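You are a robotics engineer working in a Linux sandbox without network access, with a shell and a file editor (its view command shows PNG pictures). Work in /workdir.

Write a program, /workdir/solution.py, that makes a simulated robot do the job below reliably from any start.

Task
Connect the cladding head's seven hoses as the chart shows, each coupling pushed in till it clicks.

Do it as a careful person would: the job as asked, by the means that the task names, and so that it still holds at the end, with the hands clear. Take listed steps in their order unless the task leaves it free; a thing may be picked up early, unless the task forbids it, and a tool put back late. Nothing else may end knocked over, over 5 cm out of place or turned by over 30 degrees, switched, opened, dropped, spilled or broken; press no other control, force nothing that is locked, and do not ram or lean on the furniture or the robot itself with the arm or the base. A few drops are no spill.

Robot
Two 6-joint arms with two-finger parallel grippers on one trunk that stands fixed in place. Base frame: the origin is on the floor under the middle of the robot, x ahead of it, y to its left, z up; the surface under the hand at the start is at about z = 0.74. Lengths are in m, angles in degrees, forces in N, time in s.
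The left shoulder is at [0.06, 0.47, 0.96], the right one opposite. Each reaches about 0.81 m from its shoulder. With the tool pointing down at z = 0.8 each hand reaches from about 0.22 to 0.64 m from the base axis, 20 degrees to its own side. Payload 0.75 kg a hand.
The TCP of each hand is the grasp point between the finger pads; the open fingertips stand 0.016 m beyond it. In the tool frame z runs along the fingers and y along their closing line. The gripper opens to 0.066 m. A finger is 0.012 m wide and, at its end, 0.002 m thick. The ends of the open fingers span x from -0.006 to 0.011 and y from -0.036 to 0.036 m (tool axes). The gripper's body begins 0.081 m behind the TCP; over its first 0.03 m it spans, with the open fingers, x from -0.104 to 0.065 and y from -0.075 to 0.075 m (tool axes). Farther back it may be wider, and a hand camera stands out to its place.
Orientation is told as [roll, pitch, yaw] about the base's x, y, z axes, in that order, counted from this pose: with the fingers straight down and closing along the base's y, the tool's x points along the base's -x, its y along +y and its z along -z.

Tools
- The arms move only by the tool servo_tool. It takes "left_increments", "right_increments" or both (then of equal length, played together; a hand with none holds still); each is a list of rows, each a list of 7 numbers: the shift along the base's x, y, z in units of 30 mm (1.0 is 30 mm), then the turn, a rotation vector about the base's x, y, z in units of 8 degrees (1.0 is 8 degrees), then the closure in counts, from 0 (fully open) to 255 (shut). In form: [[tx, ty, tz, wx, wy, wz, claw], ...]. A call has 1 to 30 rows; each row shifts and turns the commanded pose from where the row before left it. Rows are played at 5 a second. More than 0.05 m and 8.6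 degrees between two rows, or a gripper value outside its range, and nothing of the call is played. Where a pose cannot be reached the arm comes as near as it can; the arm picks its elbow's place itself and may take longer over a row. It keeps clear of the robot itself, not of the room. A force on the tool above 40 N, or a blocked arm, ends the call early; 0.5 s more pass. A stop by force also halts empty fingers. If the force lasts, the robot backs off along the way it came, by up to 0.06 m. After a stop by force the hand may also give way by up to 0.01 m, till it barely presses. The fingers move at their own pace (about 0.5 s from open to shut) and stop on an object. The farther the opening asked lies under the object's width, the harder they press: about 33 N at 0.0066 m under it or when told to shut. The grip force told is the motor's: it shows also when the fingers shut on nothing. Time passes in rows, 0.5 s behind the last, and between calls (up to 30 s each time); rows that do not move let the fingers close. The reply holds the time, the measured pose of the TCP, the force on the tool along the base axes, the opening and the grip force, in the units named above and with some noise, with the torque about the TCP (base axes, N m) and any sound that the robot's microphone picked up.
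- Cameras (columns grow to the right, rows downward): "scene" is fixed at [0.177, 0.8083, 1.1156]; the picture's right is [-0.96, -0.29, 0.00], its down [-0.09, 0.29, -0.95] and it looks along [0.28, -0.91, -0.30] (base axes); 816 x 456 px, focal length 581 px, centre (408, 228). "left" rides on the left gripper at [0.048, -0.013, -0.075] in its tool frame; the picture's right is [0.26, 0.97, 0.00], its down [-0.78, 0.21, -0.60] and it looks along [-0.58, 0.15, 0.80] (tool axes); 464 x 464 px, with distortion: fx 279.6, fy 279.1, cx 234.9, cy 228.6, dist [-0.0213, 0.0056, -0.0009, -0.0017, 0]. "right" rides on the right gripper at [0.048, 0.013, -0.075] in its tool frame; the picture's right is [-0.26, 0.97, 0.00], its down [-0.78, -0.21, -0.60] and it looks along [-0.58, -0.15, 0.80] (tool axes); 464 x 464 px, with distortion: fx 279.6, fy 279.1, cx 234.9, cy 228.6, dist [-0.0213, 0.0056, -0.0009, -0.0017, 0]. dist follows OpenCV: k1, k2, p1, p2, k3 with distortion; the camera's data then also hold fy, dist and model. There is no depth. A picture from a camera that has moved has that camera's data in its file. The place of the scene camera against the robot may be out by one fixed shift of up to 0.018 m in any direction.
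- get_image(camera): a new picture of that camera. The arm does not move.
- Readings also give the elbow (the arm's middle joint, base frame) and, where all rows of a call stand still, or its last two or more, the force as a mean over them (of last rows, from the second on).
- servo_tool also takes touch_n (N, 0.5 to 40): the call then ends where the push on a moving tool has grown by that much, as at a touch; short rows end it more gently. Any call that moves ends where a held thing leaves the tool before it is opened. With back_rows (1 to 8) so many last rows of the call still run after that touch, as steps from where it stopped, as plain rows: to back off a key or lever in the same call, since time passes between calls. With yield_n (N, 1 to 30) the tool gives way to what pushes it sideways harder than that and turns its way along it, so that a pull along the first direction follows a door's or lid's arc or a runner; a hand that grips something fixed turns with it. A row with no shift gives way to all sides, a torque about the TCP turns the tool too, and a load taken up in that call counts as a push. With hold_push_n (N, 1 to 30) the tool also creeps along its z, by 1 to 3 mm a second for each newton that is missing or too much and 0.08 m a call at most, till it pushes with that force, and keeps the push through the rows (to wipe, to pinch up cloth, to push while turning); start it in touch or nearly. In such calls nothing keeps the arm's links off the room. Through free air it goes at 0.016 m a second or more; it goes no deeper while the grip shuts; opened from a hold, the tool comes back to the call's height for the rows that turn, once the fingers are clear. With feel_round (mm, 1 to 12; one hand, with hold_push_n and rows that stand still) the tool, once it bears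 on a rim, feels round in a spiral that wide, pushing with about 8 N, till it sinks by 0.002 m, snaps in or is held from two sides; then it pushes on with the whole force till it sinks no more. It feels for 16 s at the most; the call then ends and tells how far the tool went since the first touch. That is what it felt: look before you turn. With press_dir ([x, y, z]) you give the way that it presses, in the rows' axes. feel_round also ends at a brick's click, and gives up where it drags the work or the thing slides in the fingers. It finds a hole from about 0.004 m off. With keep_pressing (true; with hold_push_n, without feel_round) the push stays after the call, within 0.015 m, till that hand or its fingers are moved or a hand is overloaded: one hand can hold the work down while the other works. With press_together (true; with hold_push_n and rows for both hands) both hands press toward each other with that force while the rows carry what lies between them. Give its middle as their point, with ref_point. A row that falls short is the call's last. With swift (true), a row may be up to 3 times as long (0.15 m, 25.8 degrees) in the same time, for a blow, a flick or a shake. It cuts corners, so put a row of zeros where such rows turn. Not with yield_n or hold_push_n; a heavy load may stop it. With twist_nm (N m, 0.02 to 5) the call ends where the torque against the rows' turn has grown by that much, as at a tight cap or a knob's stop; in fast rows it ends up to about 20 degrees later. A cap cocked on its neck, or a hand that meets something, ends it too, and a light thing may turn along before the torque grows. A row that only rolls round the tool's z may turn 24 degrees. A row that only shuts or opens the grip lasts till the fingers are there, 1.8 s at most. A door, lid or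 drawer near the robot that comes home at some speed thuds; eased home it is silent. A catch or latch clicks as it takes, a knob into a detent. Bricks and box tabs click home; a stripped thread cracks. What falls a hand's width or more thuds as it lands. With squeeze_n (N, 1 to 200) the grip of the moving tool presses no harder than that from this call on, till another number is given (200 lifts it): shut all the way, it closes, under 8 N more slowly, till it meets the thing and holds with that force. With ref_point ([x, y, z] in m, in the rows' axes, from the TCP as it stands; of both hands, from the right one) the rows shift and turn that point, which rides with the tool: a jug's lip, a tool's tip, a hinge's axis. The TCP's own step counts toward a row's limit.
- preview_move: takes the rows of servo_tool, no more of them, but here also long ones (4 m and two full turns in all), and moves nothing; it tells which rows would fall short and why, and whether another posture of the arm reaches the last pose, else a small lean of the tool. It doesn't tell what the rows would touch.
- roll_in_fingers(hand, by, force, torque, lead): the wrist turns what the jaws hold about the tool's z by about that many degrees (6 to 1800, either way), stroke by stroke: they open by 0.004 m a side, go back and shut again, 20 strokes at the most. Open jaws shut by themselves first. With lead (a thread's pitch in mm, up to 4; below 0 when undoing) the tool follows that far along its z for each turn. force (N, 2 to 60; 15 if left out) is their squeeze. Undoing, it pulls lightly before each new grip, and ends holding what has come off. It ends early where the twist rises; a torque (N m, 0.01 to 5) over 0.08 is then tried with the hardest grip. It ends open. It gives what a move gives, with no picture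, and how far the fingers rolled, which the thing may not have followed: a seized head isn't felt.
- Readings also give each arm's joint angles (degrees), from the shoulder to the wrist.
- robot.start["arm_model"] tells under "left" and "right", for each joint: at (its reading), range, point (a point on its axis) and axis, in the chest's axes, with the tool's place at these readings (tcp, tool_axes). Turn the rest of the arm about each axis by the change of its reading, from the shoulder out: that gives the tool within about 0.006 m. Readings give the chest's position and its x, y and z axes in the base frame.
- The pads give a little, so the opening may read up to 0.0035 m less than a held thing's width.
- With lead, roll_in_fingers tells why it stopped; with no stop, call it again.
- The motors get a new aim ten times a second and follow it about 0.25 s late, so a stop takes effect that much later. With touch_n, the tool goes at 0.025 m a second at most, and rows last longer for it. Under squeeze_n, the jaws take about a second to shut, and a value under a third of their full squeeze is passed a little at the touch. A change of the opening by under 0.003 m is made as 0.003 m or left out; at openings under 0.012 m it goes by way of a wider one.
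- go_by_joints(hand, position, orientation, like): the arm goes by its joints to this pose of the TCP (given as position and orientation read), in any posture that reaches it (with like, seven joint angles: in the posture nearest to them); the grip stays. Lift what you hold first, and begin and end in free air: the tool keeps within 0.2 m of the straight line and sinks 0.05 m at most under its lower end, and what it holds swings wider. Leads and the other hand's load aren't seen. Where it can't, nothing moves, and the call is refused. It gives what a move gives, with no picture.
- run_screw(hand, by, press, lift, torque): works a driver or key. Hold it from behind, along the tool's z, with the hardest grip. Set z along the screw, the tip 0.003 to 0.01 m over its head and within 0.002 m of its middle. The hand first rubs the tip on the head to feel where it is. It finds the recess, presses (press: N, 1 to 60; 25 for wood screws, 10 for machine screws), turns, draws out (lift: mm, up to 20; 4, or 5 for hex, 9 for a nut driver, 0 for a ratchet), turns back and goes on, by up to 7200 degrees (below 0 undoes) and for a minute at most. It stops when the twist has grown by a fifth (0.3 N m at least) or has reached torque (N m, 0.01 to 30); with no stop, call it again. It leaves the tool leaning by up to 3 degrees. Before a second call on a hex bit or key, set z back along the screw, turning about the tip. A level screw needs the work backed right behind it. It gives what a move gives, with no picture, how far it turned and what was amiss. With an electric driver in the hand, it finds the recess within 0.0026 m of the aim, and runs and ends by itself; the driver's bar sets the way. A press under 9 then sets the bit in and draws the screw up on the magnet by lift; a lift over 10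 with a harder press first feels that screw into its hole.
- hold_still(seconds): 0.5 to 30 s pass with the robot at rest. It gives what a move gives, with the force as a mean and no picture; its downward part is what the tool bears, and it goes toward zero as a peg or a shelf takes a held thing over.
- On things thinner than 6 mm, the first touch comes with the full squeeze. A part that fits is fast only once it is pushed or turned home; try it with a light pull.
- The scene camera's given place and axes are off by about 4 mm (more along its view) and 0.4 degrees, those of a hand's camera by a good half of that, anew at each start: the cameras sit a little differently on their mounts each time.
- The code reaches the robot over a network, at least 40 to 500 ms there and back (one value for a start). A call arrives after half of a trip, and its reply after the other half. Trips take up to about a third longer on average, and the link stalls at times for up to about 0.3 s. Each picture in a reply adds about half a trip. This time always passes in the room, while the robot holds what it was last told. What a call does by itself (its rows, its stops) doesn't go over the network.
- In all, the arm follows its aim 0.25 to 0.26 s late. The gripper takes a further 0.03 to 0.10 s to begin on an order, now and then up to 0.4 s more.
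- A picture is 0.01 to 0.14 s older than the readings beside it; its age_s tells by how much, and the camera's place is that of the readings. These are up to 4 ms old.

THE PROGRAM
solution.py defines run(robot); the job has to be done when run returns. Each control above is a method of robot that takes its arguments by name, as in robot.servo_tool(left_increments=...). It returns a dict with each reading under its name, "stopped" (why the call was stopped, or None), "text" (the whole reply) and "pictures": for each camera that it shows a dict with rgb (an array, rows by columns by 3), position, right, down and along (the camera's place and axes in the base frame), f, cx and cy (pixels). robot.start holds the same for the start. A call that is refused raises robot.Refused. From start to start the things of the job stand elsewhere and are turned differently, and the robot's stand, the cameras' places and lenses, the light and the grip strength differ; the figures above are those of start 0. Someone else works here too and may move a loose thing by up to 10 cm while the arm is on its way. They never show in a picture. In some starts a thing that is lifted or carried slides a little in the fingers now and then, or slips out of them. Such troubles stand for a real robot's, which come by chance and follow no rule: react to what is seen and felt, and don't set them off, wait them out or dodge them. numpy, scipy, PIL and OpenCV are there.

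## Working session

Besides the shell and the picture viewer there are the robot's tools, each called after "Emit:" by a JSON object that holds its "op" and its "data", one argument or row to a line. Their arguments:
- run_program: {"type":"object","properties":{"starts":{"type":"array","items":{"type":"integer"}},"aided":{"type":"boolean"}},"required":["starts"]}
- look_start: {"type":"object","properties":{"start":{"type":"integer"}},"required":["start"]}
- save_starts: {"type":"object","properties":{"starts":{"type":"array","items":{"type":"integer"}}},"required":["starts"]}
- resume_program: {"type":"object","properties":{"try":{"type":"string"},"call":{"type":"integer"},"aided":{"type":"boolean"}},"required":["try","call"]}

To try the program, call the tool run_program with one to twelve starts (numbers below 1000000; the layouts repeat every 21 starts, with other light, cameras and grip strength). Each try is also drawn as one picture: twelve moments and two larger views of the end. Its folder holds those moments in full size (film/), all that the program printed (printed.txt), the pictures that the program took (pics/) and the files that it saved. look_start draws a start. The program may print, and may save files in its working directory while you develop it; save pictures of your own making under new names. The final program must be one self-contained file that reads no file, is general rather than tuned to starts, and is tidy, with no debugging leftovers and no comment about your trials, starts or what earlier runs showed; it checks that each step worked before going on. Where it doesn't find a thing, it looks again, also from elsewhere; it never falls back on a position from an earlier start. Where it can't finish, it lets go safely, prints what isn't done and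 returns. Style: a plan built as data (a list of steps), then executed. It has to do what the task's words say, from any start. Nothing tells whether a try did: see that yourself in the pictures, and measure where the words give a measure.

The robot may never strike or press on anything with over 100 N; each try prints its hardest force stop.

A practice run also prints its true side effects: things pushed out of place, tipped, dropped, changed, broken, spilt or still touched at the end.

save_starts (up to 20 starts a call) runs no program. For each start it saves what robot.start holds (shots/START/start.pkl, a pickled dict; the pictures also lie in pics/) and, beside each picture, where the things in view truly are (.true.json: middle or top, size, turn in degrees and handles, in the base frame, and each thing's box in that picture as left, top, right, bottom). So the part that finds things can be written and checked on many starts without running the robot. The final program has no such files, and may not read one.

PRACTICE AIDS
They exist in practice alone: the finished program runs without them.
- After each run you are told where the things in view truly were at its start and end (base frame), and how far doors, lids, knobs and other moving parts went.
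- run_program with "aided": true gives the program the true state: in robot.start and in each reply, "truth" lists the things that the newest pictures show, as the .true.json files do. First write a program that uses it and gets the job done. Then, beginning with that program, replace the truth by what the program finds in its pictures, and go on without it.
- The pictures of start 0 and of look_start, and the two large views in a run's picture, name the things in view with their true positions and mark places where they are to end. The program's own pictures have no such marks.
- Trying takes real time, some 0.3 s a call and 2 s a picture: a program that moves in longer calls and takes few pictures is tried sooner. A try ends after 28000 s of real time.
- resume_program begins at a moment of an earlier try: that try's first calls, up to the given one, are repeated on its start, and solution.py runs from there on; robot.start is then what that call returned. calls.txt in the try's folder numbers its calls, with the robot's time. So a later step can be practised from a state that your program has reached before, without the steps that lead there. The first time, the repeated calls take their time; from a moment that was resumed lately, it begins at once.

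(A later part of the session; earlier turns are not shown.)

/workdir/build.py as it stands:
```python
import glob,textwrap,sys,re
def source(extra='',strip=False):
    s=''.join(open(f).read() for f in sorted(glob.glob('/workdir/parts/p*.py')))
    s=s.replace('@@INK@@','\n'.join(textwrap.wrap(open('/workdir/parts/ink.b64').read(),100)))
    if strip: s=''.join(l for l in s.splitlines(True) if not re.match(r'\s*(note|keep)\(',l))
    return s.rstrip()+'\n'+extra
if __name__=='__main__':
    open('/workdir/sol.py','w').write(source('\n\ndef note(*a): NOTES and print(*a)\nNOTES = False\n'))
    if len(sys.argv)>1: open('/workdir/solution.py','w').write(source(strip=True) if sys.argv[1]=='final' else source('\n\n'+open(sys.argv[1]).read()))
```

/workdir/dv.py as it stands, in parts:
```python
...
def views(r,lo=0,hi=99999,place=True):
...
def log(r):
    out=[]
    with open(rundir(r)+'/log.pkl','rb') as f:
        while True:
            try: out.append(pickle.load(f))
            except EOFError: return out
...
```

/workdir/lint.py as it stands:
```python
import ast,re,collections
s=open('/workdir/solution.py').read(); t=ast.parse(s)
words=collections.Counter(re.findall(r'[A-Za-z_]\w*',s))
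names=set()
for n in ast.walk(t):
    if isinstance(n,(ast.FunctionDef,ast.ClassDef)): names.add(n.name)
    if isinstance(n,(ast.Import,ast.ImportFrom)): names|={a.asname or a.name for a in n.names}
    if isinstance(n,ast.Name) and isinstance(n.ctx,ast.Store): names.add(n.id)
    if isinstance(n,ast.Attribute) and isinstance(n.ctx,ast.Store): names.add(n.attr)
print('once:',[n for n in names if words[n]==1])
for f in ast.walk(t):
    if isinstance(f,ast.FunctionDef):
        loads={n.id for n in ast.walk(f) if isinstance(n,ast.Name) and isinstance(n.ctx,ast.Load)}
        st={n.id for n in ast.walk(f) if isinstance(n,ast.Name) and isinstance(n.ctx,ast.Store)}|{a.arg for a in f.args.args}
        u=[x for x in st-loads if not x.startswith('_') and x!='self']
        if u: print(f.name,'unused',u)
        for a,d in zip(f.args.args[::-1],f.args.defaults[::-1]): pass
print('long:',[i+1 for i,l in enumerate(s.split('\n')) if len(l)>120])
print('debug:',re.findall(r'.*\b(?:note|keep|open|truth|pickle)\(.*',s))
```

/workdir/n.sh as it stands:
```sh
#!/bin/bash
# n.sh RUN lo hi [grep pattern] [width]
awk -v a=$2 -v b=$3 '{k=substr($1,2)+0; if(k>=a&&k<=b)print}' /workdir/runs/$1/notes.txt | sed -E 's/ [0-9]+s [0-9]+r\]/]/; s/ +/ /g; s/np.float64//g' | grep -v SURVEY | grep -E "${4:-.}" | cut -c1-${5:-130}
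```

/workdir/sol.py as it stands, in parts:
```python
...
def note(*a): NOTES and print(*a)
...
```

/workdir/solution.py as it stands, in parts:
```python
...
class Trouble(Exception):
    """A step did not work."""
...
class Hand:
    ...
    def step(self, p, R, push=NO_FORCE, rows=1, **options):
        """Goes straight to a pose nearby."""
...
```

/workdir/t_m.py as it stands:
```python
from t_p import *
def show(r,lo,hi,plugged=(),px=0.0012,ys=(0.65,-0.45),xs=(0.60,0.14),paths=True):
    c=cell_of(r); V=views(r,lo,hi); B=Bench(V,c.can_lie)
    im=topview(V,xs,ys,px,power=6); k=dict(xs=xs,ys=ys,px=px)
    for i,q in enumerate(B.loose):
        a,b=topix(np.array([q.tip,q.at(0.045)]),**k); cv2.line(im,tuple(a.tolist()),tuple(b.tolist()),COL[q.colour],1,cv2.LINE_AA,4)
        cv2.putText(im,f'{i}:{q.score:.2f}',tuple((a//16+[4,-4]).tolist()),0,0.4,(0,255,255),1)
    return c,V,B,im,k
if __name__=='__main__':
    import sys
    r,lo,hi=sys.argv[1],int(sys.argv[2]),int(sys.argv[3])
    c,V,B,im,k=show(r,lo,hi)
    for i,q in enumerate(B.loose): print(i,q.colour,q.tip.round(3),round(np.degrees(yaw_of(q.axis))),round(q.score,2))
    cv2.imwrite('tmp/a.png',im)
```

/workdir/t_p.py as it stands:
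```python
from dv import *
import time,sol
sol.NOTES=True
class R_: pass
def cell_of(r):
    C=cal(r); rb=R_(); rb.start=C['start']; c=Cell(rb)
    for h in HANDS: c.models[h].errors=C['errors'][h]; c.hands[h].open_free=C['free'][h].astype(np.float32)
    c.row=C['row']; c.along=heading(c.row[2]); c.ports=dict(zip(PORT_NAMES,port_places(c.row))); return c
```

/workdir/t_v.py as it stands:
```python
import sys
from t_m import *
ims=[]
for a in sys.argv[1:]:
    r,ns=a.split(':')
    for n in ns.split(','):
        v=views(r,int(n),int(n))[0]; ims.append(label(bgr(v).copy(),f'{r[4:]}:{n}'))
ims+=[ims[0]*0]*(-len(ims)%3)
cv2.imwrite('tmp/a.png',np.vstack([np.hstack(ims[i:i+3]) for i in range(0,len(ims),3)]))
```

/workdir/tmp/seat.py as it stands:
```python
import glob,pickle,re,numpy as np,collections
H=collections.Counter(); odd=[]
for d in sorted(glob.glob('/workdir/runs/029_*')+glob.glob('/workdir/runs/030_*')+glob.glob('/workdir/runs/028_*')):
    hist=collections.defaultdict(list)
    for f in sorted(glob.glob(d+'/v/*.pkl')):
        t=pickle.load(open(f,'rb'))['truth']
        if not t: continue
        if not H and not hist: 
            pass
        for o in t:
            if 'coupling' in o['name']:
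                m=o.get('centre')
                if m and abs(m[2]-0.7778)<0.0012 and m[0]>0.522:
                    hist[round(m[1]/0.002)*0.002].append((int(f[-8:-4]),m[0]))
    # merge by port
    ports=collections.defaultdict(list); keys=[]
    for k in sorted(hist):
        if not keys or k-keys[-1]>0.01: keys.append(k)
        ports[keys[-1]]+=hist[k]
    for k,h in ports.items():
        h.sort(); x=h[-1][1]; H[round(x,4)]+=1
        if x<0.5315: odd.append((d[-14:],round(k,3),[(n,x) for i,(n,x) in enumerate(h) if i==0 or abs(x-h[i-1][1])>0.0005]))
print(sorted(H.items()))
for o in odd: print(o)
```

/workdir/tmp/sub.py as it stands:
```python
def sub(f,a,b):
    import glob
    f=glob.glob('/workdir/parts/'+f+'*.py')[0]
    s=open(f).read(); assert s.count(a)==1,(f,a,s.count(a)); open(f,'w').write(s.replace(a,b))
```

Emit:
{"op": "run_program", "data": {
  "starts": [432,433,434,435,436,437,438,439,440,420,423,431],
  "aided": true
}}

```text
start 432: the program ran to its end; ended at 1449 s after 1077 calls; force stops 0; side effects: none; picture: runs/035_start432/film.png
truly, at the start (base frame, m): white hose middle [0.27, 0.323, 0.744]; white hose coupling middle [0.396, 0.323, 0.747], turned -102.0 degrees; white hose coupling middle [0.385, 0.27, 0.747], turned -102.0 degrees; white hose middle [0.373, 0.246, 0.748]; white hose coupling middle [0.483, 0.299, 0.747], turned -73.0 degrees; white hose coupling middle [0.499, 0.247, 0.747], turned -73.0 degrees; white hose middle [0.342, -0.074, 0.744]; white hose coupling middle [0.429, 0.017, 0.747], turned -56.0 degrees; white hose coupling middle [0.459, -0.028, 0.747], turned -56.0 degrees; white hose middle [0.388, -0.2, 0.749]; white hose coupling middle [0.514, -0.179, 0.747], turned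 -93.0 degrees; white hose coupling middle [0.507, -0.245, 0.747], turned -96.0 degrees; blue hose middle [0.401, -0.186, 0.749]; blue hose coupling middle [0.486, -0.092, 0.747], turned -53.0 degrees; blue hose coupling middle [0.517, -0.139, 0.747], turned -56.0 degrees; red hose middle [0.317, -0.26, 0.747]
truly, at the end (base frame, m): white hose middle [0.416, 0.121, 0.762]; white hose coupling middle [0.533, 0.206, 0.778], turned -89.0 degrees; white hose coupling middle [0.533, 0.038, 0.778], turned -92.0 degrees; white hose middle [0.436, 0.141, 0.76]; white hose coupling middle [0.533, 0.281, 0.778], turned -88.0 degrees; white hose coupling middle [0.533, 0.0, 0.778], turned -92.0 degrees; white hose middle [0.428, 0.198, 0.76]; white hose coupling middle [0.533, 0.319, 0.778], turned -88.0 degrees; white hose coupling middle [0.533, 0.076, 0.778], turned -92.0 degrees; white hose middle [0.414, 0.178, 0.762]; white hose coupling middle [0.533, 0.244, 0.778], turned -89.0 degrees; white hose coupling middle [0.533, 0.114, 0.778], turned -89.0 degrees; blue hose middle [0.417, -0.121, 0.76]; blue hose coupling middle [0.533, -0.038, 0.778], turned -90.0 degrees; blue hose coupling middle [0.533, -0.206, 0.778], turned -91.0 degrees; red hose middle [0.416, -0.166, 0.778]
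All seven hoses are connected.

start 433: the program ran to its end; ended at 1178 s after 1071 calls; force stops 0; side effects: none; picture: runs/035_start433/film.png
truly, at the start (base frame, m): white hose middle [0.3, 0.319, 0.744]; white hose coupling middle [0.424, 0.335, 0.747], turned -94.0 degrees; white hose coupling middle [0.42, 0.281, 0.747], turned -95.0 degrees; white hose middle [0.292, 0.233, 0.744]; white hose coupling middle [0.415, 0.207, 0.747], turned -115.0 degrees; white hose coupling middle [0.392, 0.158, 0.747], turned -115.0 degrees; white hose middle [0.334, -0.072, 0.744]; white hose coupling middle [0.455, -0.039, 0.747], turned -87.0 degrees; white hose coupling middle [0.458, -0.093, 0.747], turned -87.0 degrees; white hose middle [0.281, -0.308, 0.746]; white hose coupling middle [0.387, -0.246, 0.747], turned -71.0 degrees; white hose coupling middle [0.402, -0.277, 0.747], turned -65.0 degrees; blue hose middle [0.381, -0.24, 0.744]; blue hose coupling middle [0.493, -0.18, 0.747], turned -75.0 degrees; blue hose coupling middle [0.506, -0.233, 0.747], turned -73.0 degrees; red hose middle [0.394, -0.337, 0.746]
truly, at the end (base frame, m): white hose middle [0.416, 0.07, 0.764]; white hose coupling middle [0.533, 0.156, 0.778], turned -89.0 degrees; white hose coupling middle [0.533, -0.012, 0.778], turned -92.0 degrees; white hose middle [0.427, 0.147, 0.76]; white hose coupling middle [0.533, 0.27, 0.778], turned -89.0 degrees; white hose coupling middle [0.533, 0.027, 0.778], turned -92.0 degrees; white hose middle [0.436, 0.091, 0.761]; white hose coupling middle [0.533, 0.232, 0.778], turned -88.0 degrees; white hose coupling middle [0.533, -0.049, 0.778], turned -92.0 degrees; white hose middle [0.413, 0.127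, 0.764]; white hose coupling middle [0.533, 0.194, 0.778], turned -89.0 degrees; white hose coupling middle [0.533, 0.064, 0.778], turned -89.0 degrees; blue hose middle [0.417, -0.172, 0.761]; blue hose coupling middle [0.533, -0.088, 0.778], turned -90.0 degrees; blue hose coupling middle [0.533, -0.256, 0.778], turned -91.0 degrees; red hose middle [0.416, -0.21, 0.768]
All seven hoses are connected.

start 434: the program ran to its end; ended at 1362 s after 942 calls; force stops 0; side effects: none; picture: runs/035_start434/film.png
truly, at the start (base frame, m): white hose middle [0.331, 0.326, 0.745]; white hose coupling middle [0.453, 0.36, 0.747], turned -85.0 degrees; white hose coupling middle [0.452, 0.32, 0.747], turned -80.0 degrees; white hose middle [0.336, 0.27, 0.745]; white hose coupling middle [0.457, 0.23, 0.747], turned -119.0 degrees; white hose coupling middle [0.428, 0.187, 0.747], turned -120.0 degrees; white hose middle [0.368, 0.031, 0.745]; white hose coupling middle [0.488, 0.019, 0.747], turned -108.0 degrees; white hose coupling middle [0.486, -0.012, 0.747], turned -100.0 degrees; white hose middle [0.348, -0.181, 0.744]; white hose coupling middle [0.473, -0.168, 0.747], turned -96.0 degrees; white hose coupling middle [0.467, -0.221, 0.747], turned -96.0 degrees; blue hose middle [0.302, -0.097, 0.744]; blue hose coupling middle [0.424, -0.065, 0.747], turned -88.0 degrees; blue hose coupling middle [0.426, -0.119, 0.747], turned -88.0 degrees; red hose middle [0.277, -0.4, 0.744]
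truly, at the end (base frame, m): white hose middle [0.417, 0.121, 0.761]; white hose coupling middle [0.533, 0.206, 0.778], turned -89.0 degrees; white hose coupling middle [0.533, 0.038, 0.778], turned -91.0 degrees; white hose middle [0.437, 0.14, 0.76]; white hose coupling middle [0.533, 0.282, 0.778], turned -89.0 degrees; white hose coupling middle [0.533, 0.001, 0.778], turned -93.0 degrees; white hose middle [0.428, 0.199, 0.764]; white hose coupling middle [0.533, 0.076, 0.778], turned 88.0 degrees; white hose coupling middle [0.533, 0.32, 0.778], turned 91.0 degrees; white hose middle [0.423, 0.178, 0.77]; white hose coupling middle [0.533, 0.114, 0.778], turned -91.0 degrees; white hose coupling middle [0.533, 0.244, 0.778], turned -89.0 degrees; blue hose middle [0.416, -0.12, 0.763]; blue hose coupling middle [0.533, -0.038, 0.778], turned -89.0 degrees; blue hose coupling middle [0.533, -0.206, 0.778], turned -91.0 degrees; red hose middle [0.416, -0.158, 0.764]
All seven hoses are connected.

start 435: the program ran to its end; ended at 1221 s after 1102 calls; force stops 0; side effects: none; picture: runs/035_start435/film.png
truly, at the start (base frame, m): white hose middle [0.26, 0.344, 0.744]; white hose coupling middle [0.385, 0.325, 0.747], turned -111.0 degrees; white hose coupling middle [0.365, 0.275, 0.747], turned -111.0 degrees; white hose middle [0.365, 0.249, 0.746]; white hose coupling middle [0.486, 0.268, 0.747], turned -90.0 degrees; white hose coupling middle [0.486, 0.214, 0.747], turned -90.0 degrees; white hose middle [0.3, -0.01, 0.744]; white hose coupling middle [0.424, 0.009, 0.747], turned -94.0 degrees; white hose coupling middle [0.421, -0.045, 0.747], turned -94.0 degrees; white hose middle [0.303, -0.222, 0.744];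 white hose coupling middle [0.422, -0.181, 0.747], turned -83.0 degrees; white hose coupling middle [0.428, -0.234, 0.747], turned -83.0 degrees; blue hose middle [0.389, -0.081, 0.748]; blue hose coupling middle [0.487, -0.002, 0.747], turned -63.0 degrees; blue hose coupling middle [0.511, -0.051, 0.747], turned -63.0 degrees; red hose middle [0.408, -0.367, 0.744]
truly, at the end (base frame, m): white hose middle [0.417, 0.121, 0.762]; white hose coupling middle [0.533, 0.206, 0.778], turned -89.0 degrees; white hose coupling middle [0.533, 0.038, 0.778], turned -92.0 degrees; white hose middle [0.436, 0.142, 0.759]; white hose coupling middle [0.533, 0.282, 0.778], turned -88.0 degrees; white hose coupling middle [0.533, 0.0, 0.778], turned -92.0 degrees; white hose middle [0.428, 0.197, 0.76]; white hose coupling middle [0.533, 0.32, 0.778], turned -89.0 degrees; white hose coupling middle [0.533, 0.076, 0.778], turned -91.0 degrees; white hose middle [0.414, 0.18, 0.762]; white hose coupling middle [0.533, 0.244, 0.778], turned -90.0 degrees; white hose coupling middle [0.533, 0.114, 0.778], turned -90.0 degrees; blue hose middle [0.417, -0.122, 0.764]; blue hose coupling middle [0.533, -0.038, 0.778], turned -89.0 degrees; blue hose coupling middle [0.533, -0.206, 0.778], turned -91.0 degrees; red hose middle [0.416, -0.163, 0.774]
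All seven hoses are connected.

start 436: the program ran to its end; ended at 1229 s after 1054 calls; force stops 0; side effects: none; picture: runs/035_start436/film.png
truly, at the start (base frame, m): white hose middle [0.345, 0.279, 0.744]; white hose coupling middle [0.452, 0.345, 0.747], turned -71.0 degrees; white hose coupling middle [0.47, 0.294, 0.747], turned -71.0 degrees; white hose middle [0.284, 0.188, 0.744]; white hose coupling middle [0.393, 0.25, 0.747], turned -73.0 degrees; white hose coupling middle [0.409, 0.198, 0.747], turned -73.0 degrees; white hose middle [0.328, 0.028, 0.744]; white hose coupling middle [0.454, 0.02, 0.747], turned -106.0 degrees; white hose coupling middle [0.439, -0.03, 0.747], turned -105.0 degrees; white hose middle [0.337, -0.192, 0.744]; white hose coupling middle [0.463, -0.182, 0.747], turned -98.0 degrees; white hose coupling middle [0.455, -0.236, 0.747], turned -98.0 degrees; blue hose middle [0.382, -0.076, 0.744]; blue hose coupling middle [0.503, -0.042, 0.747], turned -86.0 degrees; blue hose coupling middle [0.506, -0.094, 0.747], turned -86.0 degrees; red hose middle [0.286, -0.395, 0.744]
truly, at the end (base frame, m): white hose middle [0.437, 0.139, 0.76]; white hose coupling middle [0.533, 0.281, 0.778], turned -88.0 degrees; white hose coupling middle [0.533, 0.0, 0.778], turned -92.0 degrees; white hose middle [0.416, 0.121, 0.762]; white hose coupling middle [0.533, 0.206, 0.778], turned -89.0 degrees; white hose coupling middle [0.533, 0.038, 0.778], turned -91.0 degrees; white hose middle [0.427, 0.197, 0.76]; white hose coupling middle [0.533, 0.319, 0.778], turned -88.0 degrees; white hose coupling middle [0.533, 0.077, 0.778], turned -92.0 degrees; white hose middle [0.414, 0.179, 0.762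]; white hose coupling middle [0.533, 0.244, 0.778], turned -90.0 degrees; white hose coupling middle [0.533, 0.114, 0.778], turned -90.0 degrees; blue hose middle [0.417, -0.122, 0.762]; blue hose coupling middle [0.533, -0.038, 0.778], turned -88.0 degrees; blue hose coupling middle [0.533, -0.206, 0.778], turned -91.0 degrees; red hose middle [0.417, -0.159, 0.763]
All seven hoses are connected.

start 437: the program ran to its end; ended at 1285 s after 1050 calls; force stops 0; side effects: none; picture: runs/035_start437/film.png
truly, at the start (base frame, m): white hose middle [0.386, 0.269, 0.744]; white hose coupling middle [0.479, 0.352, 0.747], turned -63.0 degrees; white hose coupling middle [0.508, 0.306, 0.747], turned -60.0 degrees; white hose middle [0.323, 0.238, 0.746]; white hose coupling middle [0.449, 0.228, 0.747], turned -105.0 degrees; white hose coupling middle [0.435, 0.185, 0.747], turned -102.0 degrees; white hose middle [0.365, 0.043, 0.746]; white hose coupling middle [0.486, 0.023, 0.747], turned -112.0 degrees; white hose coupling middle [0.473, -0.023, 0.747], turned -111.0 degrees; white hose middle [0.294, -0.221, 0.744]; white hose coupling middle [0.409, -0.169, 0.747], turned -78.0 degrees; white hose coupling middle [0.42, -0.222, 0.747], turned -78.0 degrees; blue hose middle [0.394, -0.09, 0.744]; blue hose coupling middle [0.514, -0.129, 0.747], turned -120.0 degrees; blue hose coupling middle [0.487, -0.175, 0.747], turned -120.0 degrees; red hose middle [0.469, -0.451, 0.744]
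truly, at the end (base frame, m): white hose middle [0.436, 0.142, 0.76]; white hose coupling middle [0.533, 0.282, 0.778], turned -88.0 degrees; white hose coupling middle [0.533, 0.001, 0.778], turned -92.0 degrees; white hose middle [0.427, 0.197, 0.76]; white hose coupling middle [0.533, 0.32, 0.778], turned -89.0 degrees; white hose coupling middle [0.533, 0.077, 0.778], turned -92.0 degrees; white hose middle [0.416, 0.122, 0.766]; white hose coupling middle [0.533, 0.038, 0.778], turned 88.0 degrees; white hose coupling middle [0.533, 0.206, 0.778], turned 91.0 degrees; white hose middle [0.413, 0.178, 0.762]; white hose coupling middle [0.533, 0.244, 0.778], turned -89.0 degrees; white hose coupling middle [0.533, 0.114, 0.778], turned -91.0 degrees; blue hose middle [0.416, -0.121, 0.763]; blue hose coupling middle [0.533, -0.038, 0.778], turned -89.0 degrees; blue hose coupling middle [0.533, -0.206, 0.778], turned -91.0 degrees; red hose middle [0.416, -0.159, 0.764]
All seven hoses are connected.

start 438: the program ran to its end; ended at 1190 s after 1114 calls; force stops 0; side effects: none; picture: runs/035_start438/film.png
truly, at the start (base frame, m): white hose middle [0.311, 0.457, 0.746]; white hose coupling middle [0.415, 0.386, 0.747], turned 70.0 degrees; white hose coupling middle [0.441, 0.45, 0.747], turned 75.0 degrees; white hose middle [0.33, 0.292, 0.744]; white hose coupling middle [0.451, 0.263, 0.747], turned -115.0 degrees; white hose coupling middle [0.43, 0.214, 0.747], turned -116.0 degrees; white hose middle [0.35, -0.008, 0.744]; white hose coupling middle [0.473, 0.02, 0.747], turned -90.0 degrees; white hose coupling middle [0.473, -0.034, 0.747], turned -90.0 degrees; white hose middle [0.288, -0.252, 0.745];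 white hose coupling middle [0.39, -0.176, 0.747], turned -64.0 degrees; white hose coupling middle [0.413, -0.233, 0.747], turned -69.0 degrees; blue hose middle [0.388, -0.166, 0.744]; blue hose coupling middle [0.494, -0.098, 0.747], turned -70.0 degrees; blue hose coupling middle [0.513, -0.149, 0.747], turned -70.0 degrees; red hose middle [0.375, -0.334, 0.744]
truly, at the end (base frame, m): white hose middle [0.428, 0.199, 0.764]; white hose coupling middle [0.533, 0.076, 0.778], turned 88.0 degrees; white hose coupling middle [0.533, 0.32, 0.778], turned 92.0 degrees; white hose middle [0.44, 0.14, 0.76]; white hose coupling middle [0.533, 0.001, 0.778], turned -92.0 degrees; white hose middle [0.417, 0.122, 0.761]; white hose coupling middle [0.533, 0.038, 0.778], turned -91.0 degrees; white hose middle [0.422, 0.177, 0.777]; white hose coupling middle [0.533, 0.114, 0.778], turned -91.0 degrees; blue hose middle [0.416, -0.12, 0.763]; blue hose coupling middle [0.533, -0.038, 0.778], turned -90.0 degrees; blue hose coupling middle [0.533, -0.206, 0.778], turned -91.0 degrees; red hose middle [0.416, -0.158, 0.765]; red hose coupling middle [0.533, -0.076, 0.778], turned -91.0 degrees; red hose coupling middle [0.533, -0.244, 0.778], turned -91.0 degrees; green hose middle [0.417, -0.197, 0.76]
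All seven hoses are connected.

start 439: the program ran to its end; ended at 1112 s after 997 calls; force stops 0; side effects: none; picture: runs/035_start439/film.png
truly, at the start (base frame, m): white hose middle [0.389, 0.408, 0.744]; white hose coupling middle [0.502, 0.463, 0.747], turned -76.0 degrees; white hose coupling middle [0.515, 0.411, 0.747], turned -76.0 degrees; white hose middle [0.299, 0.334, 0.744]; white hose coupling middle [0.424, 0.351, 0.747], turned -92.0 degrees; white hose coupling middle [0.419, 0.299, 0.747], turned -95.0 degrees; white hose middle [0.303, 0.109, 0.744]; white hose coupling middle [0.426, 0.105, 0.747], turned -102.0 degrees; white hose coupling middle [0.422, 0.085, 0.747], turned -89.0 degrees; white hose middle [0.287, -0.062, 0.744]; white hose coupling middle [0.411, -0.082, 0.747], turned -112.0 degrees; white hose coupling middle [0.392, -0.133, 0.747], turned -112.0 degrees; blue hose middle [0.333, 0.035, 0.744]; blue hose coupling middle [0.458, 0.029, 0.747], turned -105.0 degrees; blue hose coupling middle [0.444, -0.023, 0.747], turned -105.0 degrees; red hose middle [0.34, -0.205, 0.744]
truly, at the end (base frame, m): white hose middle [0.436, 0.241, 0.761]; white hose coupling middle [0.533, 0.382, 0.778], turned -88.0 degrees; white hose coupling middle [0.533, 0.1, 0.778], turned -92.0 degrees; white hose middle [0.416, 0.221, 0.763]; white hose coupling middle [0.533, 0.306, 0.778], turned -89.0 degrees; white hose coupling middle [0.533, 0.138, 0.778], turned -91.0 degrees; white hose middle [0.428, 0.297, 0.76]; white hose coupling middle [0.533, 0.419, 0.778], turned -88.0 degrees; white hose coupling middle [0.533, 0.176, 0.778], turned -92.0 degrees; white hose middle [0.413, 0.278,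 0.766]; white hose coupling middle [0.533, 0.344, 0.778], turned -90.0 degrees; white hose coupling middle [0.533, 0.214, 0.778], turned -89.0 degrees; blue hose middle [0.417, -0.023, 0.761]; blue hose coupling middle [0.533, 0.062, 0.778], turned -89.0 degrees; blue hose coupling middle [0.533, -0.106, 0.778], turned -91.0 degrees; red hose middle [0.416, -0.059, 0.764]
All seven hoses are connected.

start 440: the program ran to its end; ended at 1277 s after 1145 calls; force stops 0; side effects: none; picture: runs/035_start440/film.png
truly, at the start (base frame, m): white hose middle [0.288, 0.423, 0.744]; white hose coupling middle [0.413, 0.418, 0.747], turned -105.0 degrees; white hose coupling middle [0.4, 0.366, 0.747], turned -105.0 degrees; white hose middle [0.35, 0.258, 0.744]; white hose coupling middle [0.469, 0.297, 0.747], turned -84.0 degrees; white hose coupling middle [0.475, 0.243, 0.747], turned -84.0 degrees; white hose middle [0.338, 0.046, 0.744]; white hose coupling middle [0.463, 0.066, 0.747], turned -93.0 degrees; white hose coupling middle [0.459, 0.012, 0.747], turned -93.0 degrees; white hose middle [0.359, -0.169, 0.744]; white hose coupling middle [0.483, -0.154, 0.747], turned -96.0 degrees; white hose coupling middle [0.478, -0.208, 0.747], turned -96.0 degrees; blue hose middle [0.308, -0.042, 0.744]; blue hose coupling middle [0.434, -0.039, 0.747], turned -101.0 degrees; blue hose coupling middle [0.424, -0.092, 0.747], turned -101.0 degrees; red hose middle [0.3, -0.294, 0.744]
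truly, at the end (base frame, m): white hose middle [0.417, 0.172, 0.762]; white hose coupling middle [0.533, 0.256, 0.778], turned -90.0 degrees; white hose coupling middle [0.533, 0.088, 0.778], turned -91.0 degrees; white hose middle [0.437, 0.19, 0.76]; white hose coupling middle [0.533, 0.332, 0.778], turned -89.0 degrees; white hose coupling middle [0.533, 0.051, 0.778], turned -92.0 degrees; white hose middle [0.428, 0.247, 0.76]; white hose coupling middle [0.533, 0.37, 0.778], turned -89.0 degrees; white hose coupling middle [0.533, 0.126, 0.778], turned -91.0 degrees; white hose middle [0.415, 0.235, 0.764]; white hose coupling middle [0.533, 0.164, 0.778], turned 91.0 degrees; white hose coupling middle [0.533, 0.294, 0.778], turned 91.0 degrees; blue hose middle [0.417, -0.07, 0.762]; blue hose coupling middle [0.533, 0.012, 0.778], turned -88.0 degrees; blue hose coupling middle [0.533, -0.156, 0.778], turned -91.0 degrees; red hose middle [0.417, -0.108, 0.761]
All seven hoses are connected.

start 420: the program ran to its end; ended at 1174 s after 1031 calls; force stops 0; side effects: none; picture: runs/035_start420/film.png
truly, at the start (base frame, m): white hose middle [0.355, 0.31, 0.744]; white hose coupling middle [0.48, 0.326, 0.747], turned -95.0 degrees; white hose coupling middle [0.475, 0.272, 0.747], turned -95.0 degrees; white hose middle [0.382, 0.116, 0.748]; white hose coupling middle [0.43, 0.228, 0.747], turned -33.0 degrees; white hose coupling middle [0.443, 0.222, 0.747], turned -21.0 degrees; white hose middle [0.331, 0.006, 0.744]; white hose coupling middle [0.45, -0.034, 0.747], turned -121.0 degrees; white hose coupling middle [0.423, -0.081, 0.747], turned -121.0 degrees; white hose middle [0.352, -0.303, 0.744];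 white hose coupling middle [0.462, -0.249, 0.747], turned -70.0 degrees; white hose coupling middle [0.48, -0.299, 0.747], turned -70.0 degrees; blue hose middle [0.29, -0.142, 0.744]; blue hose coupling middle [0.415, -0.136, 0.747], turned -100.0 degrees; blue hose coupling middle [0.406, -0.189, 0.747], turned -100.0 degrees; red hose middle [0.274, -0.379, 0.744]
truly, at the end (base frame, m): white hose middle [0.417, 0.072, 0.764]; white hose coupling middle [0.533, -0.012, 0.778], turned 89.0 degrees; white hose coupling middle [0.533, 0.156, 0.778], turned 91.0 degrees; white hose middle [0.448, 0.148, 0.767]; white hose coupling middle [0.533, 0.027, 0.778], turned 88.0 degrees; white hose middle [0.437, 0.091, 0.76]; white hose coupling middle [0.533, -0.049, 0.778], turned -92.0 degrees; white hose middle [0.424, 0.126, 0.769]; white hose coupling middle [0.533, 0.064, 0.778], turned -91.0 degrees; blue hose middle [0.416, -0.171, 0.763]; blue hose coupling middle [0.533, -0.088, 0.778], turned -89.0 degrees; red hose middle [0.416, -0.208, 0.763]; red hose coupling middle [0.533, -0.126, 0.778], turned -89.0 degrees; red hose coupling middle [0.533, -0.294, 0.777], turned -90.0 degrees; green hose middle [0.417, -0.248, 0.76]; green hose coupling middle [0.533, -0.164, 0.778], turned -89.0 degrees
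All seven hoses are connected.

start 423: the program ran to its end; ended at 1244 s after 1056 calls; force stops 0; side effects: none; picture: runs/035_start423/film.png
truly, at the start (base frame, m): white hose middle [0.372, 0.37, 0.744]; white hose coupling middle [0.467, 0.445, 0.747], turned -57.0 degrees; white hose coupling middle [0.497, 0.399, 0.747], turned -57.0 degrees; white hose middle [0.325, 0.282, 0.745]; white hose coupling middle [0.424, 0.359, 0.747], turned -62.0 degrees; white hose coupling middle [0.429, 0.339, 0.747], turned -46.0 degrees; white hose middle [0.307, 0.074, 0.744]; white hose coupling middle [0.424, 0.112, 0.747], turned -82.0 degrees; white hose coupling middle [0.426, 0.097, 0.747], turned -68.0 degrees; white hose middle [0.361, -0.063, 0.744]; white hose coupling middle [0.488, -0.084, 0.747], turned -117.0 degrees; white hose coupling middle [0.463, -0.132, 0.747], turned -118.0 degrees; blue hose middle [0.282, -0.033, 0.749]; blue hose coupling middle [0.4, -0.008, 0.747], turned 111.0 degrees; blue hose coupling middle [0.4, -0.035, 0.747], turned 79.0 degrees; red hose middle [0.278, -0.239, 0.744]
truly, at the end (base frame, m): white hose middle [0.437, 0.246, 0.76]; white hose coupling middle [0.533, 0.382, 0.778], turned -88.0 degrees; white hose coupling middle [0.533, 0.101, 0.778], turned -92.0 degrees; white hose middle [0.428, 0.298, 0.762]; white hose coupling middle [0.533, 0.177, 0.778], turned 89.0 degrees; white hose coupling middle [0.533, 0.42, 0.778], turned 91.0 degrees; white hose middle [0.417, 0.222, 0.762]; white hose coupling middle [0.533, 0.306, 0.778], turned -89.0 degrees; white hose coupling middle [0.533, 0.138, 0.778], turned -91.0 degrees; white hose middle [0.414, 0.273, 0.764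]; white hose coupling middle [0.533, 0.344, 0.778], turned -90.0 degrees; white hose coupling middle [0.533, 0.214, 0.778], turned -91.0 degrees; blue hose middle [0.417, -0.021, 0.765]; blue hose coupling middle [0.533, -0.105, 0.778], turned 89.0 degrees; blue hose coupling middle [0.533, 0.062, 0.778], turned 91.0 degrees; red hose middle [0.416, -0.058, 0.764]
All seven hoses are connected.

start 431: the program ran to its end; ended at 1187 s after 1004 calls; force stops 0; side effects: none; picture: runs/035_start431/film.png
truly, at the start (base frame, m): white hose middle [0.321, 0.271, 0.746]; white hose coupling middle [0.411, 0.363, 0.747], turned -55.0 degrees; white hose coupling middle [0.433, 0.319, 0.747], turned -53.0 degrees; white hose middle [0.334, 0.205, 0.745]; white hose coupling middle [0.453, 0.245, 0.747], turned -83.0 degrees; white hose coupling middle [0.459, 0.195, 0.747], turned -83.0 degrees; white hose middle [0.404, -0.057, 0.75]; white hose coupling middle [0.497, 0.027, 0.747], turned -64.0 degrees; white hose coupling middle [0.52, -0.022, 0.747], turned -64.0 degrees; white hose middle [0.366, -0.165, 0.744]; white hose coupling middle [0.49, -0.185, 0.747], turned -111.0 degrees; white hose coupling middle [0.47, -0.235, 0.747], turned -111.0 degrees; blue hose middle [0.305, -0.028, 0.744]; blue hose coupling middle [0.427, -0.058, 0.747], turned -116.0 degrees; blue hose coupling middle [0.403, -0.107, 0.747], turned -116.0 degrees; red hose middle [0.386, -0.349, 0.744]
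truly, at the end (base frame, m): white hose middle [0.428, 0.198, 0.763]; white hose coupling middle [0.533, 0.076, 0.778], turned 88.0 degrees; white hose coupling middle [0.533, 0.32, 0.778], turned 91.0 degrees; white hose middle [0.437, 0.142, 0.759]; white hose coupling middle [0.533, 0.282, 0.778], turned -88.0 degrees; white hose coupling middle [0.533, 0.001, 0.778], turned -92.0 degrees; white hose middle [0.417, 0.118, 0.761]; white hose coupling middle [0.533, 0.206, 0.778], turned -89.0 degrees; white hose coupling middle [0.533, 0.038, 0.778], turned -91.0 degrees; white hose middle [0.414, 0.18, 0.762]; white hose coupling middle [0.533, 0.244, 0.778], turned -90.0 degrees; white hose coupling middle [0.533, 0.114, 0.778], turned -90.0 degrees; blue hose middle [0.416, -0.121, 0.764]; blue hose coupling middle [0.533, -0.038, 0.778], turned -88.0 degrees; blue hose coupling middle [0.533, -0.206, 0.778], turned -91.0 degrees; red hose middle [0.416, -0.158, 0.765]
All seven hoses are connected.
```

```bash
cd /workdir && for d in runs/035_*; do echo "== ${d:5} thuds $(grep -c thud $d/notes.txt) pops $(grep -c 'heard.*pop' $d/notes.txt) plugged $(grep -c PLUGGED $d/notes.txt) snaps $(grep -c 'heard.*snap' $d/notes.txt) min depth $(grep 'in port' $d/notes.txt | tail -14 | awk '{print $7}' | sort -n | head -1)"; grep -E "TROUBLE|AGAIN|SHIFT|EMPTY" $d/notes.txt | cut -c1-120; done; python3 tmp/seat.py >/dev/null; sed -i "s#glob.glob('/workdir/runs/029_\*')+glob.glob('/workdir/runs/030_\*')+glob.glob('/workdir/runs/028_\*')#glob.glob('/workdir/runs/035_*')#" tmp/seat.py; python3 tmp/seat.py; grep -h "  on" runs/035*/notes.txt | sed -E 's/.*\] \[ *(-?[0-9.]+).*/\1/' | sort -n | head -5
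```

```text
== 035_start420 thuds 1 pops 0 plugged 14 snaps 14 min depth 13.7
[217 262s 395r] TROUBLE the port is out of reach with this hold
== 035_start423 thuds 1 pops 1 plugged 15 snaps 15 min depth 14.3
[98 124s 175r] TROUBLE the hose's free end can't be taken up
[122 144s 196r] AGAIN GAS -1
== 035_start431 thuds 0 pops 0 plugged 14 snaps 14 min depth 14.2
[272 333s 430r] TROUBLE the port is out of reach with this hold
== 035_start432 thuds 1 pops 0 plugged 14 snaps 14 min depth 14.0
[721 977s 1223r] TROUBLE the fingers can't get at the coupling
[747 1004s 1246r] SHIFT right [ 0.3312 -0.2315  0.756 ] 132
[915 1239s 1485r] TROUBLE stopped in row 5 (right hand): the held thing left the tool; the commanded pose is now the mea
== 035_start433 thuds 0 pops 0 plugged 14 snaps 14 min depth 12.8
[835 931s 1217r] TROUBLE no loose red coupling can be taken up
[859 950s 1235r] SHIFT right [ 0.3312 -0.2659  0.756 ] 50
[968 1075s 1364r] TROUBLE stopped in row 1 (right hand): the held thing left the tool; the commanded pose is now the mea
== 035_start434 thuds 0 pops 0 plugged 14 snaps 14 min depth 13.2
== 035_start435 thuds 0 pops 0 plugged 14 snaps 14 min depth 13.5
[270 308s 443r] TROUBLE stopped in row 1 (left hand): the held thing left the tool; the commanded pose is now the measur
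[504 572s 774r] TROUBLE the coupling has shifted too far in the fingers
[809 908s 1220r] TROUBLE a plugged hose lies over the coupling
== 035_start436 thuds 0 pops 0 plugged 14 snaps 14 min depth 14.5
[322 389s 516r] TROUBLE stopped in row 1 (left hand): the held thing left the tool; the commanded pose is now the measur
[503 597s 798r] TROUBLE the coupling has shifted too far in the fingers
[509 604s 809r] EMPTY C
== 035_start437 thuds 0 pops 0 plugged 14 snaps 14 min depth 13.7
[354 448s 613r] TROUBLE the coupling has shifted too far in the fingers
== 035_start438 thuds 0 pops 0 plugged 14 snaps 14 min depth 13.7
[351 392s 568r] TROUBLE the coupling slipped out of the fingers
== 035_start439 thuds 0 pops 0 plugged 14 snaps 14 min depth 13.7
[399 450s 616r] TROUBLE the coupling can't be made out in the fingers
[445 502s 688r] TROUBLE the coupling has shifted too far in the fingers
[606 684s 904r] TROUBLE stopped in row 7 (left hand): the arm was blocked; the commanded pose is now the measured one
== 035_start440 thuds 0 pops 1 plugged 15 snaps 15 min depth 14.5
[144 174s 241r] TROUBLE a place is out of reach
[176 208s 268r] TROUBLE a place is out of reach
[208 243s 302r] TROUBLE a place is out of reach
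[234 266s 326r] AGAIN GAS 1
[(0.533, 125)]
-30.9
-30.6
-30.2
-29.8
-29.7
```

```bash
cd /workdir && ./n.sh 035_start440 100 236 "SECOND|FIRST|take|close|down|held|TROUBLE|mates|AGAIN" 170; sed -n 136,146p runs/035_start440/calls.txt
```

```text
[138] mates [([0.261, -0.179], 28.1, 28.8)] 1
[138] SECOND green ARGON right giver right cost 2.9 at [ 0.2608 -0.1791 0.747 ] -115
[141] close [ 0.2633 -0.1813 0.7469] 0.0 0.53
[143] close [ 0.261 -0.1786 0.7431] -0.24 0.79
[143] take right green [ 0.261 -0.1786 0.7431] -118 slope -0.24 score 0.79 hold 0.033 0.015 0.015
[144] TROUBLE a place is out of reach
[170] mates [([0.261, -0.177], 25.1, 34.2)] 1
[170] SECOND green ARGON right giver right cost 4.7 at [ 0.2614 -0.1774 0.7469] -117
[173] close [ 0.2638 -0.1817 0.7469] -0.01 0.53
[175] close [ 0.2609 -0.179 0.7426] -0.24 0.79
[175] take right green [ 0.2609 -0.179 0.7426] -118 slope -0.24 score 0.79 hold 0.033 0.015 0.015
[176] TROUBLE a place is out of reach
[202] mates [([0.262, -0.178], 25.0, 35.1), ([0.449, -0.036], 45.0, 40.0)] 2
[202] SECOND green ARGON right giver right cost 7.6 at [ 0.2616 -0.1775 0.7468] -118
[205] close [ 0.2634 -0.1818 0.7469] -0.01 0.54
[207] close [ 0.2608 -0.1788 0.7428] -0.25 0.79
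[207] take right green [ 0.2608 -0.1788 0.7428] -118 slope -0.25 score 0.79 hold 0.033 0.015 0.015
[208] TROUBLE a place is out of reach
[234] mates [([0.261, -0.177], 25.0, 34.3)] 1
[234] AGAIN GAS 1
136 161.1 s get_image
137 162.9 s servo_tool
138 163.0 s get_image
139 167.2 s servo_tool
140 171.2 s servo_tool
141 171.3 s get_image
142 172.4 s servo_tool
143 172.5 s get_image
144 173.6 s servo_tool
145 175.0 s servo_tool
146 179.0 s servo_tool
```

```bash
cd /workdir && python3 t_v.py 035_start440:138,141,143; python3 - <<'E'
from t_p import *
r='/workdir/runs/035_start440'; c=cell_of(r)
v=views(r,143,143)[0]
print([o for o in v.truth if 'green' in o['name']])
print(v.tool[0], v.joints)
E
```

```text
[]
[ 0.2739 -0.1392  0.7988] [ 1.0214  0.5609  1.6929 -0.0696  1.1809  2.9467]
```

View /workdir/tmp/a.png

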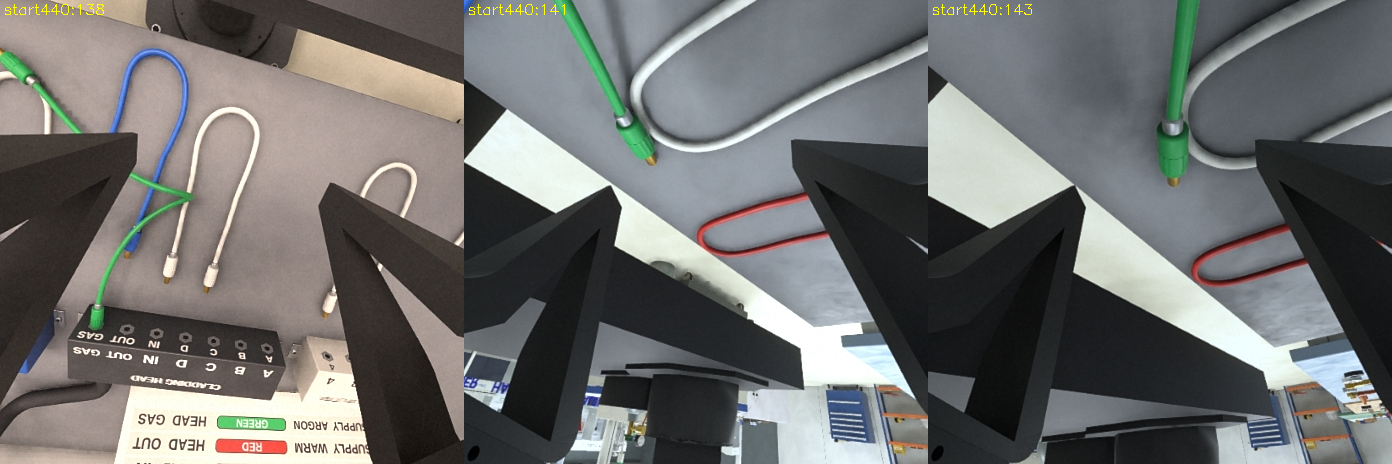

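```bash
cd /workdir && cat > tmp/e3.py <<'E'
from sub import sub
sub('p90', '''            note("TROUBLE", trouble)
''', '''            print(f"Could not {step.title} this time: {step.trouble}")
            note("TROUBLE", trouble)
''')
sub('p50', '''            raise Trouble(self.stopped)
''', '''            raise Trouble(self.stopped.split(";")[0])
''')
E
cd tmp && python3 e3.py && cd .. && python3 build.py final && python3 lint.py; cp solution.py old/final_c.py; python3 -c "import ast;ast.parse(open('solution.py').read())"; diff old/final_b.py solution.py; python3 - <<'E'
import pickle
from dv import log
print({type(r[3].get('stopped')) for r in log('/workdir/runs/035_start439')})
E
```

```text
once: ['__str__']
long: []
debug: []
732a733,741
> def by_shoulder(view, coupling, shifts):
>     """A coupling, shifted along its axis to where a picture shows the rear end of its body most clearly."""
>     rim = outline(coupling.tip, coupling.axis, view.p)[0][-4:]
>     near = np.array([-3, -2, -1, 1, 2, 3]) * 0.0005
>     points = rim + (shifts[:, None] + near)[..., None, None] * coupling.axis
>     steps = sample(paints(view)[coupling.colour], view.project(points)).mean(-1) @ np.sign(near)
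>     return Coupling(coupling.colour, coupling.at(-shifts[steps.argmax()]), coupling.axis, coupling.score)
> 
> 
770d778
< HOME_DEPTH = 0.013
1003c1011
<             raise Trouble(self.stopped)
---
>             raise Trouble(self.stopped.split(";")[0])
1117a1126,1127
> # How deep a nipple sits in its port when it is home, and at what depth it stands proud.
> HOME_DEPTH, PROUD_DEPTH = 0.014, 0.0126
1271c1281,1282
<                      for depth in (0.004, 0.0085, HOME_DEPTH)), key=lambda found: found.score)
---
>                      for depth in (0.004, 0.009, HOME_DEPTH)), key=lambda found: found.score)
>         found = by_shoulder(view, found, np.arange(0.002, 0.019, 0.00025) - self.depth_in(port, found))
1294,1295c1305
<         popped = "pop" in self.heard
<         if popped:
---
>         if "pop" in self.heard:
1304c1314
<             elif found and (port not in self.clicked or popped and self.depth_in(port, found) < 0.01):
---
>             elif found and (port not in self.clicked or self.depth_in(port, found) < PROUD_DEPTH):
1654a1665,1674
>     def spare(self):
>         """How much harder the hand can and may press."""
>         return min(self.hand.spare_push(self.along), MOST_PUSH - self.load())
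> 
>     def press_harder(self):
>         self.go_on(0.0005, np.clip(self.spare(), 0.0, 6.0 if self.load() < 14 else 3.5))
> 
>     def broken_off(self):
>         return self.hand.stopped or self.hand.width < HOSE_WIDTHS[0] or self.depth() > 0.022
> 
1703,1705c1723,1728
< def strain_till(cell, hand, R, way, sound):
<     """Pushes or pulls along a way till a sound is heard, and rocks when the arm can give little more."""
<     line, lead, at_most = Line(hand, hand.p, R, way), hand.lead(), 0
---
> @contextlib.contextmanager
> def straining(hand, R, way):
>     """Gives the line along which a hand pushes or pulls, and takes the strain off afterward."""
>     lead = hand.lead()
>     yield Line(hand, hand.p, R, way)
>     hand.ease(lead)
1707,1708d1729
<     def over():
<         return hand.stopped or sound in cell.heard or hand.width < HOSE_WIDTHS[0] or line.depth() > 0.022
1710,1711c1731,1736
<     def spare():
<         return min(hand.spare_push(way), MOST_PUSH - line.load())
---
> def strain_till(cell, line, sound):
>     """Presses till a sound is heard, and rocks when the arm can give little more. Gives the load that it took."""
>     hand, at_most, load = line.hand, 0, 0.0
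> 
>     def over():
>         return sound in cell.heard or line.broken_off()
1713,1716c1738,1743
<         line.go_on(0.0005, np.clip(spare(), 0.0, 6.0 if line.load() < 14 else 3.5))
<         at_most += spare() < 1.5
<         if not over() and (spare() < 5 or line.load() > 22):
<             hand.rock(way)
---
>         load = max(load, line.load())
>         line.press_harder()
>         at_most += line.spare() < 1.5
>         if not over() and (line.spare() < 5 or line.load() > 22):
>             load = max(load, line.load())
>             hand.rock(line.along)
1719c1746,1755
<     hand.ease(lead)
---
>     return load
> 
> 
> def press_to_stop(line, load):
>     """Presses on a little harder than it took to click, as the click comes just before the coupling's stop."""
>     for _ in range(3):
>         if not line.broken_off() and line.load() < max(load, 16) + 2 and line.spare() > 1:
>             line.press_harder()
>     if not line.broken_off() and line.load() < 26:
>         line.hand.rock(line.along)
1730c1766
<     """Takes a started coupling by the hose behind its ferrule, and pushes it in till it clicks."""
---
>     """Takes a started coupling by the hose behind its ferrule, and pushes it in till it clicks and stops."""
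1736c1772,1773
<             strain_till(cell, hand, R, cell.along, "snap")
---
>             with straining(hand, R, cell.along) as line:
>                 press_to_stop(line, strain_till(cell, line, "snap"))
1742a1780,1781
>         if found.score > 0.3 and cell.depth_in(port, found) > PROUD_DEPTH:
>             return
1770c1809,1810
<     strain_till(cell, hand, hand.R, -cell.along, "pop")
---
>     with straining(hand, hand.R, -cell.along) as line:
>         strain_till(cell, line, "pop")
1946,1947c1986
<     if "snap" not in cell.heard:
<         push_home(cell, hand, port)
---
>     push_home(cell, hand, port)
2011c2050
<             Step("look that every coupling sits in its port", partial(check_ports, cell), lambda: cell.checked),
---
>             Step("look that every coupling sits fully in its port", partial(check_ports, cell), lambda: cell.checked),
2025a2065
>             print(f"Could not {step.title} this time: {step.trouble}")
{<class 'str'>, <class 'NoneType'>}
```

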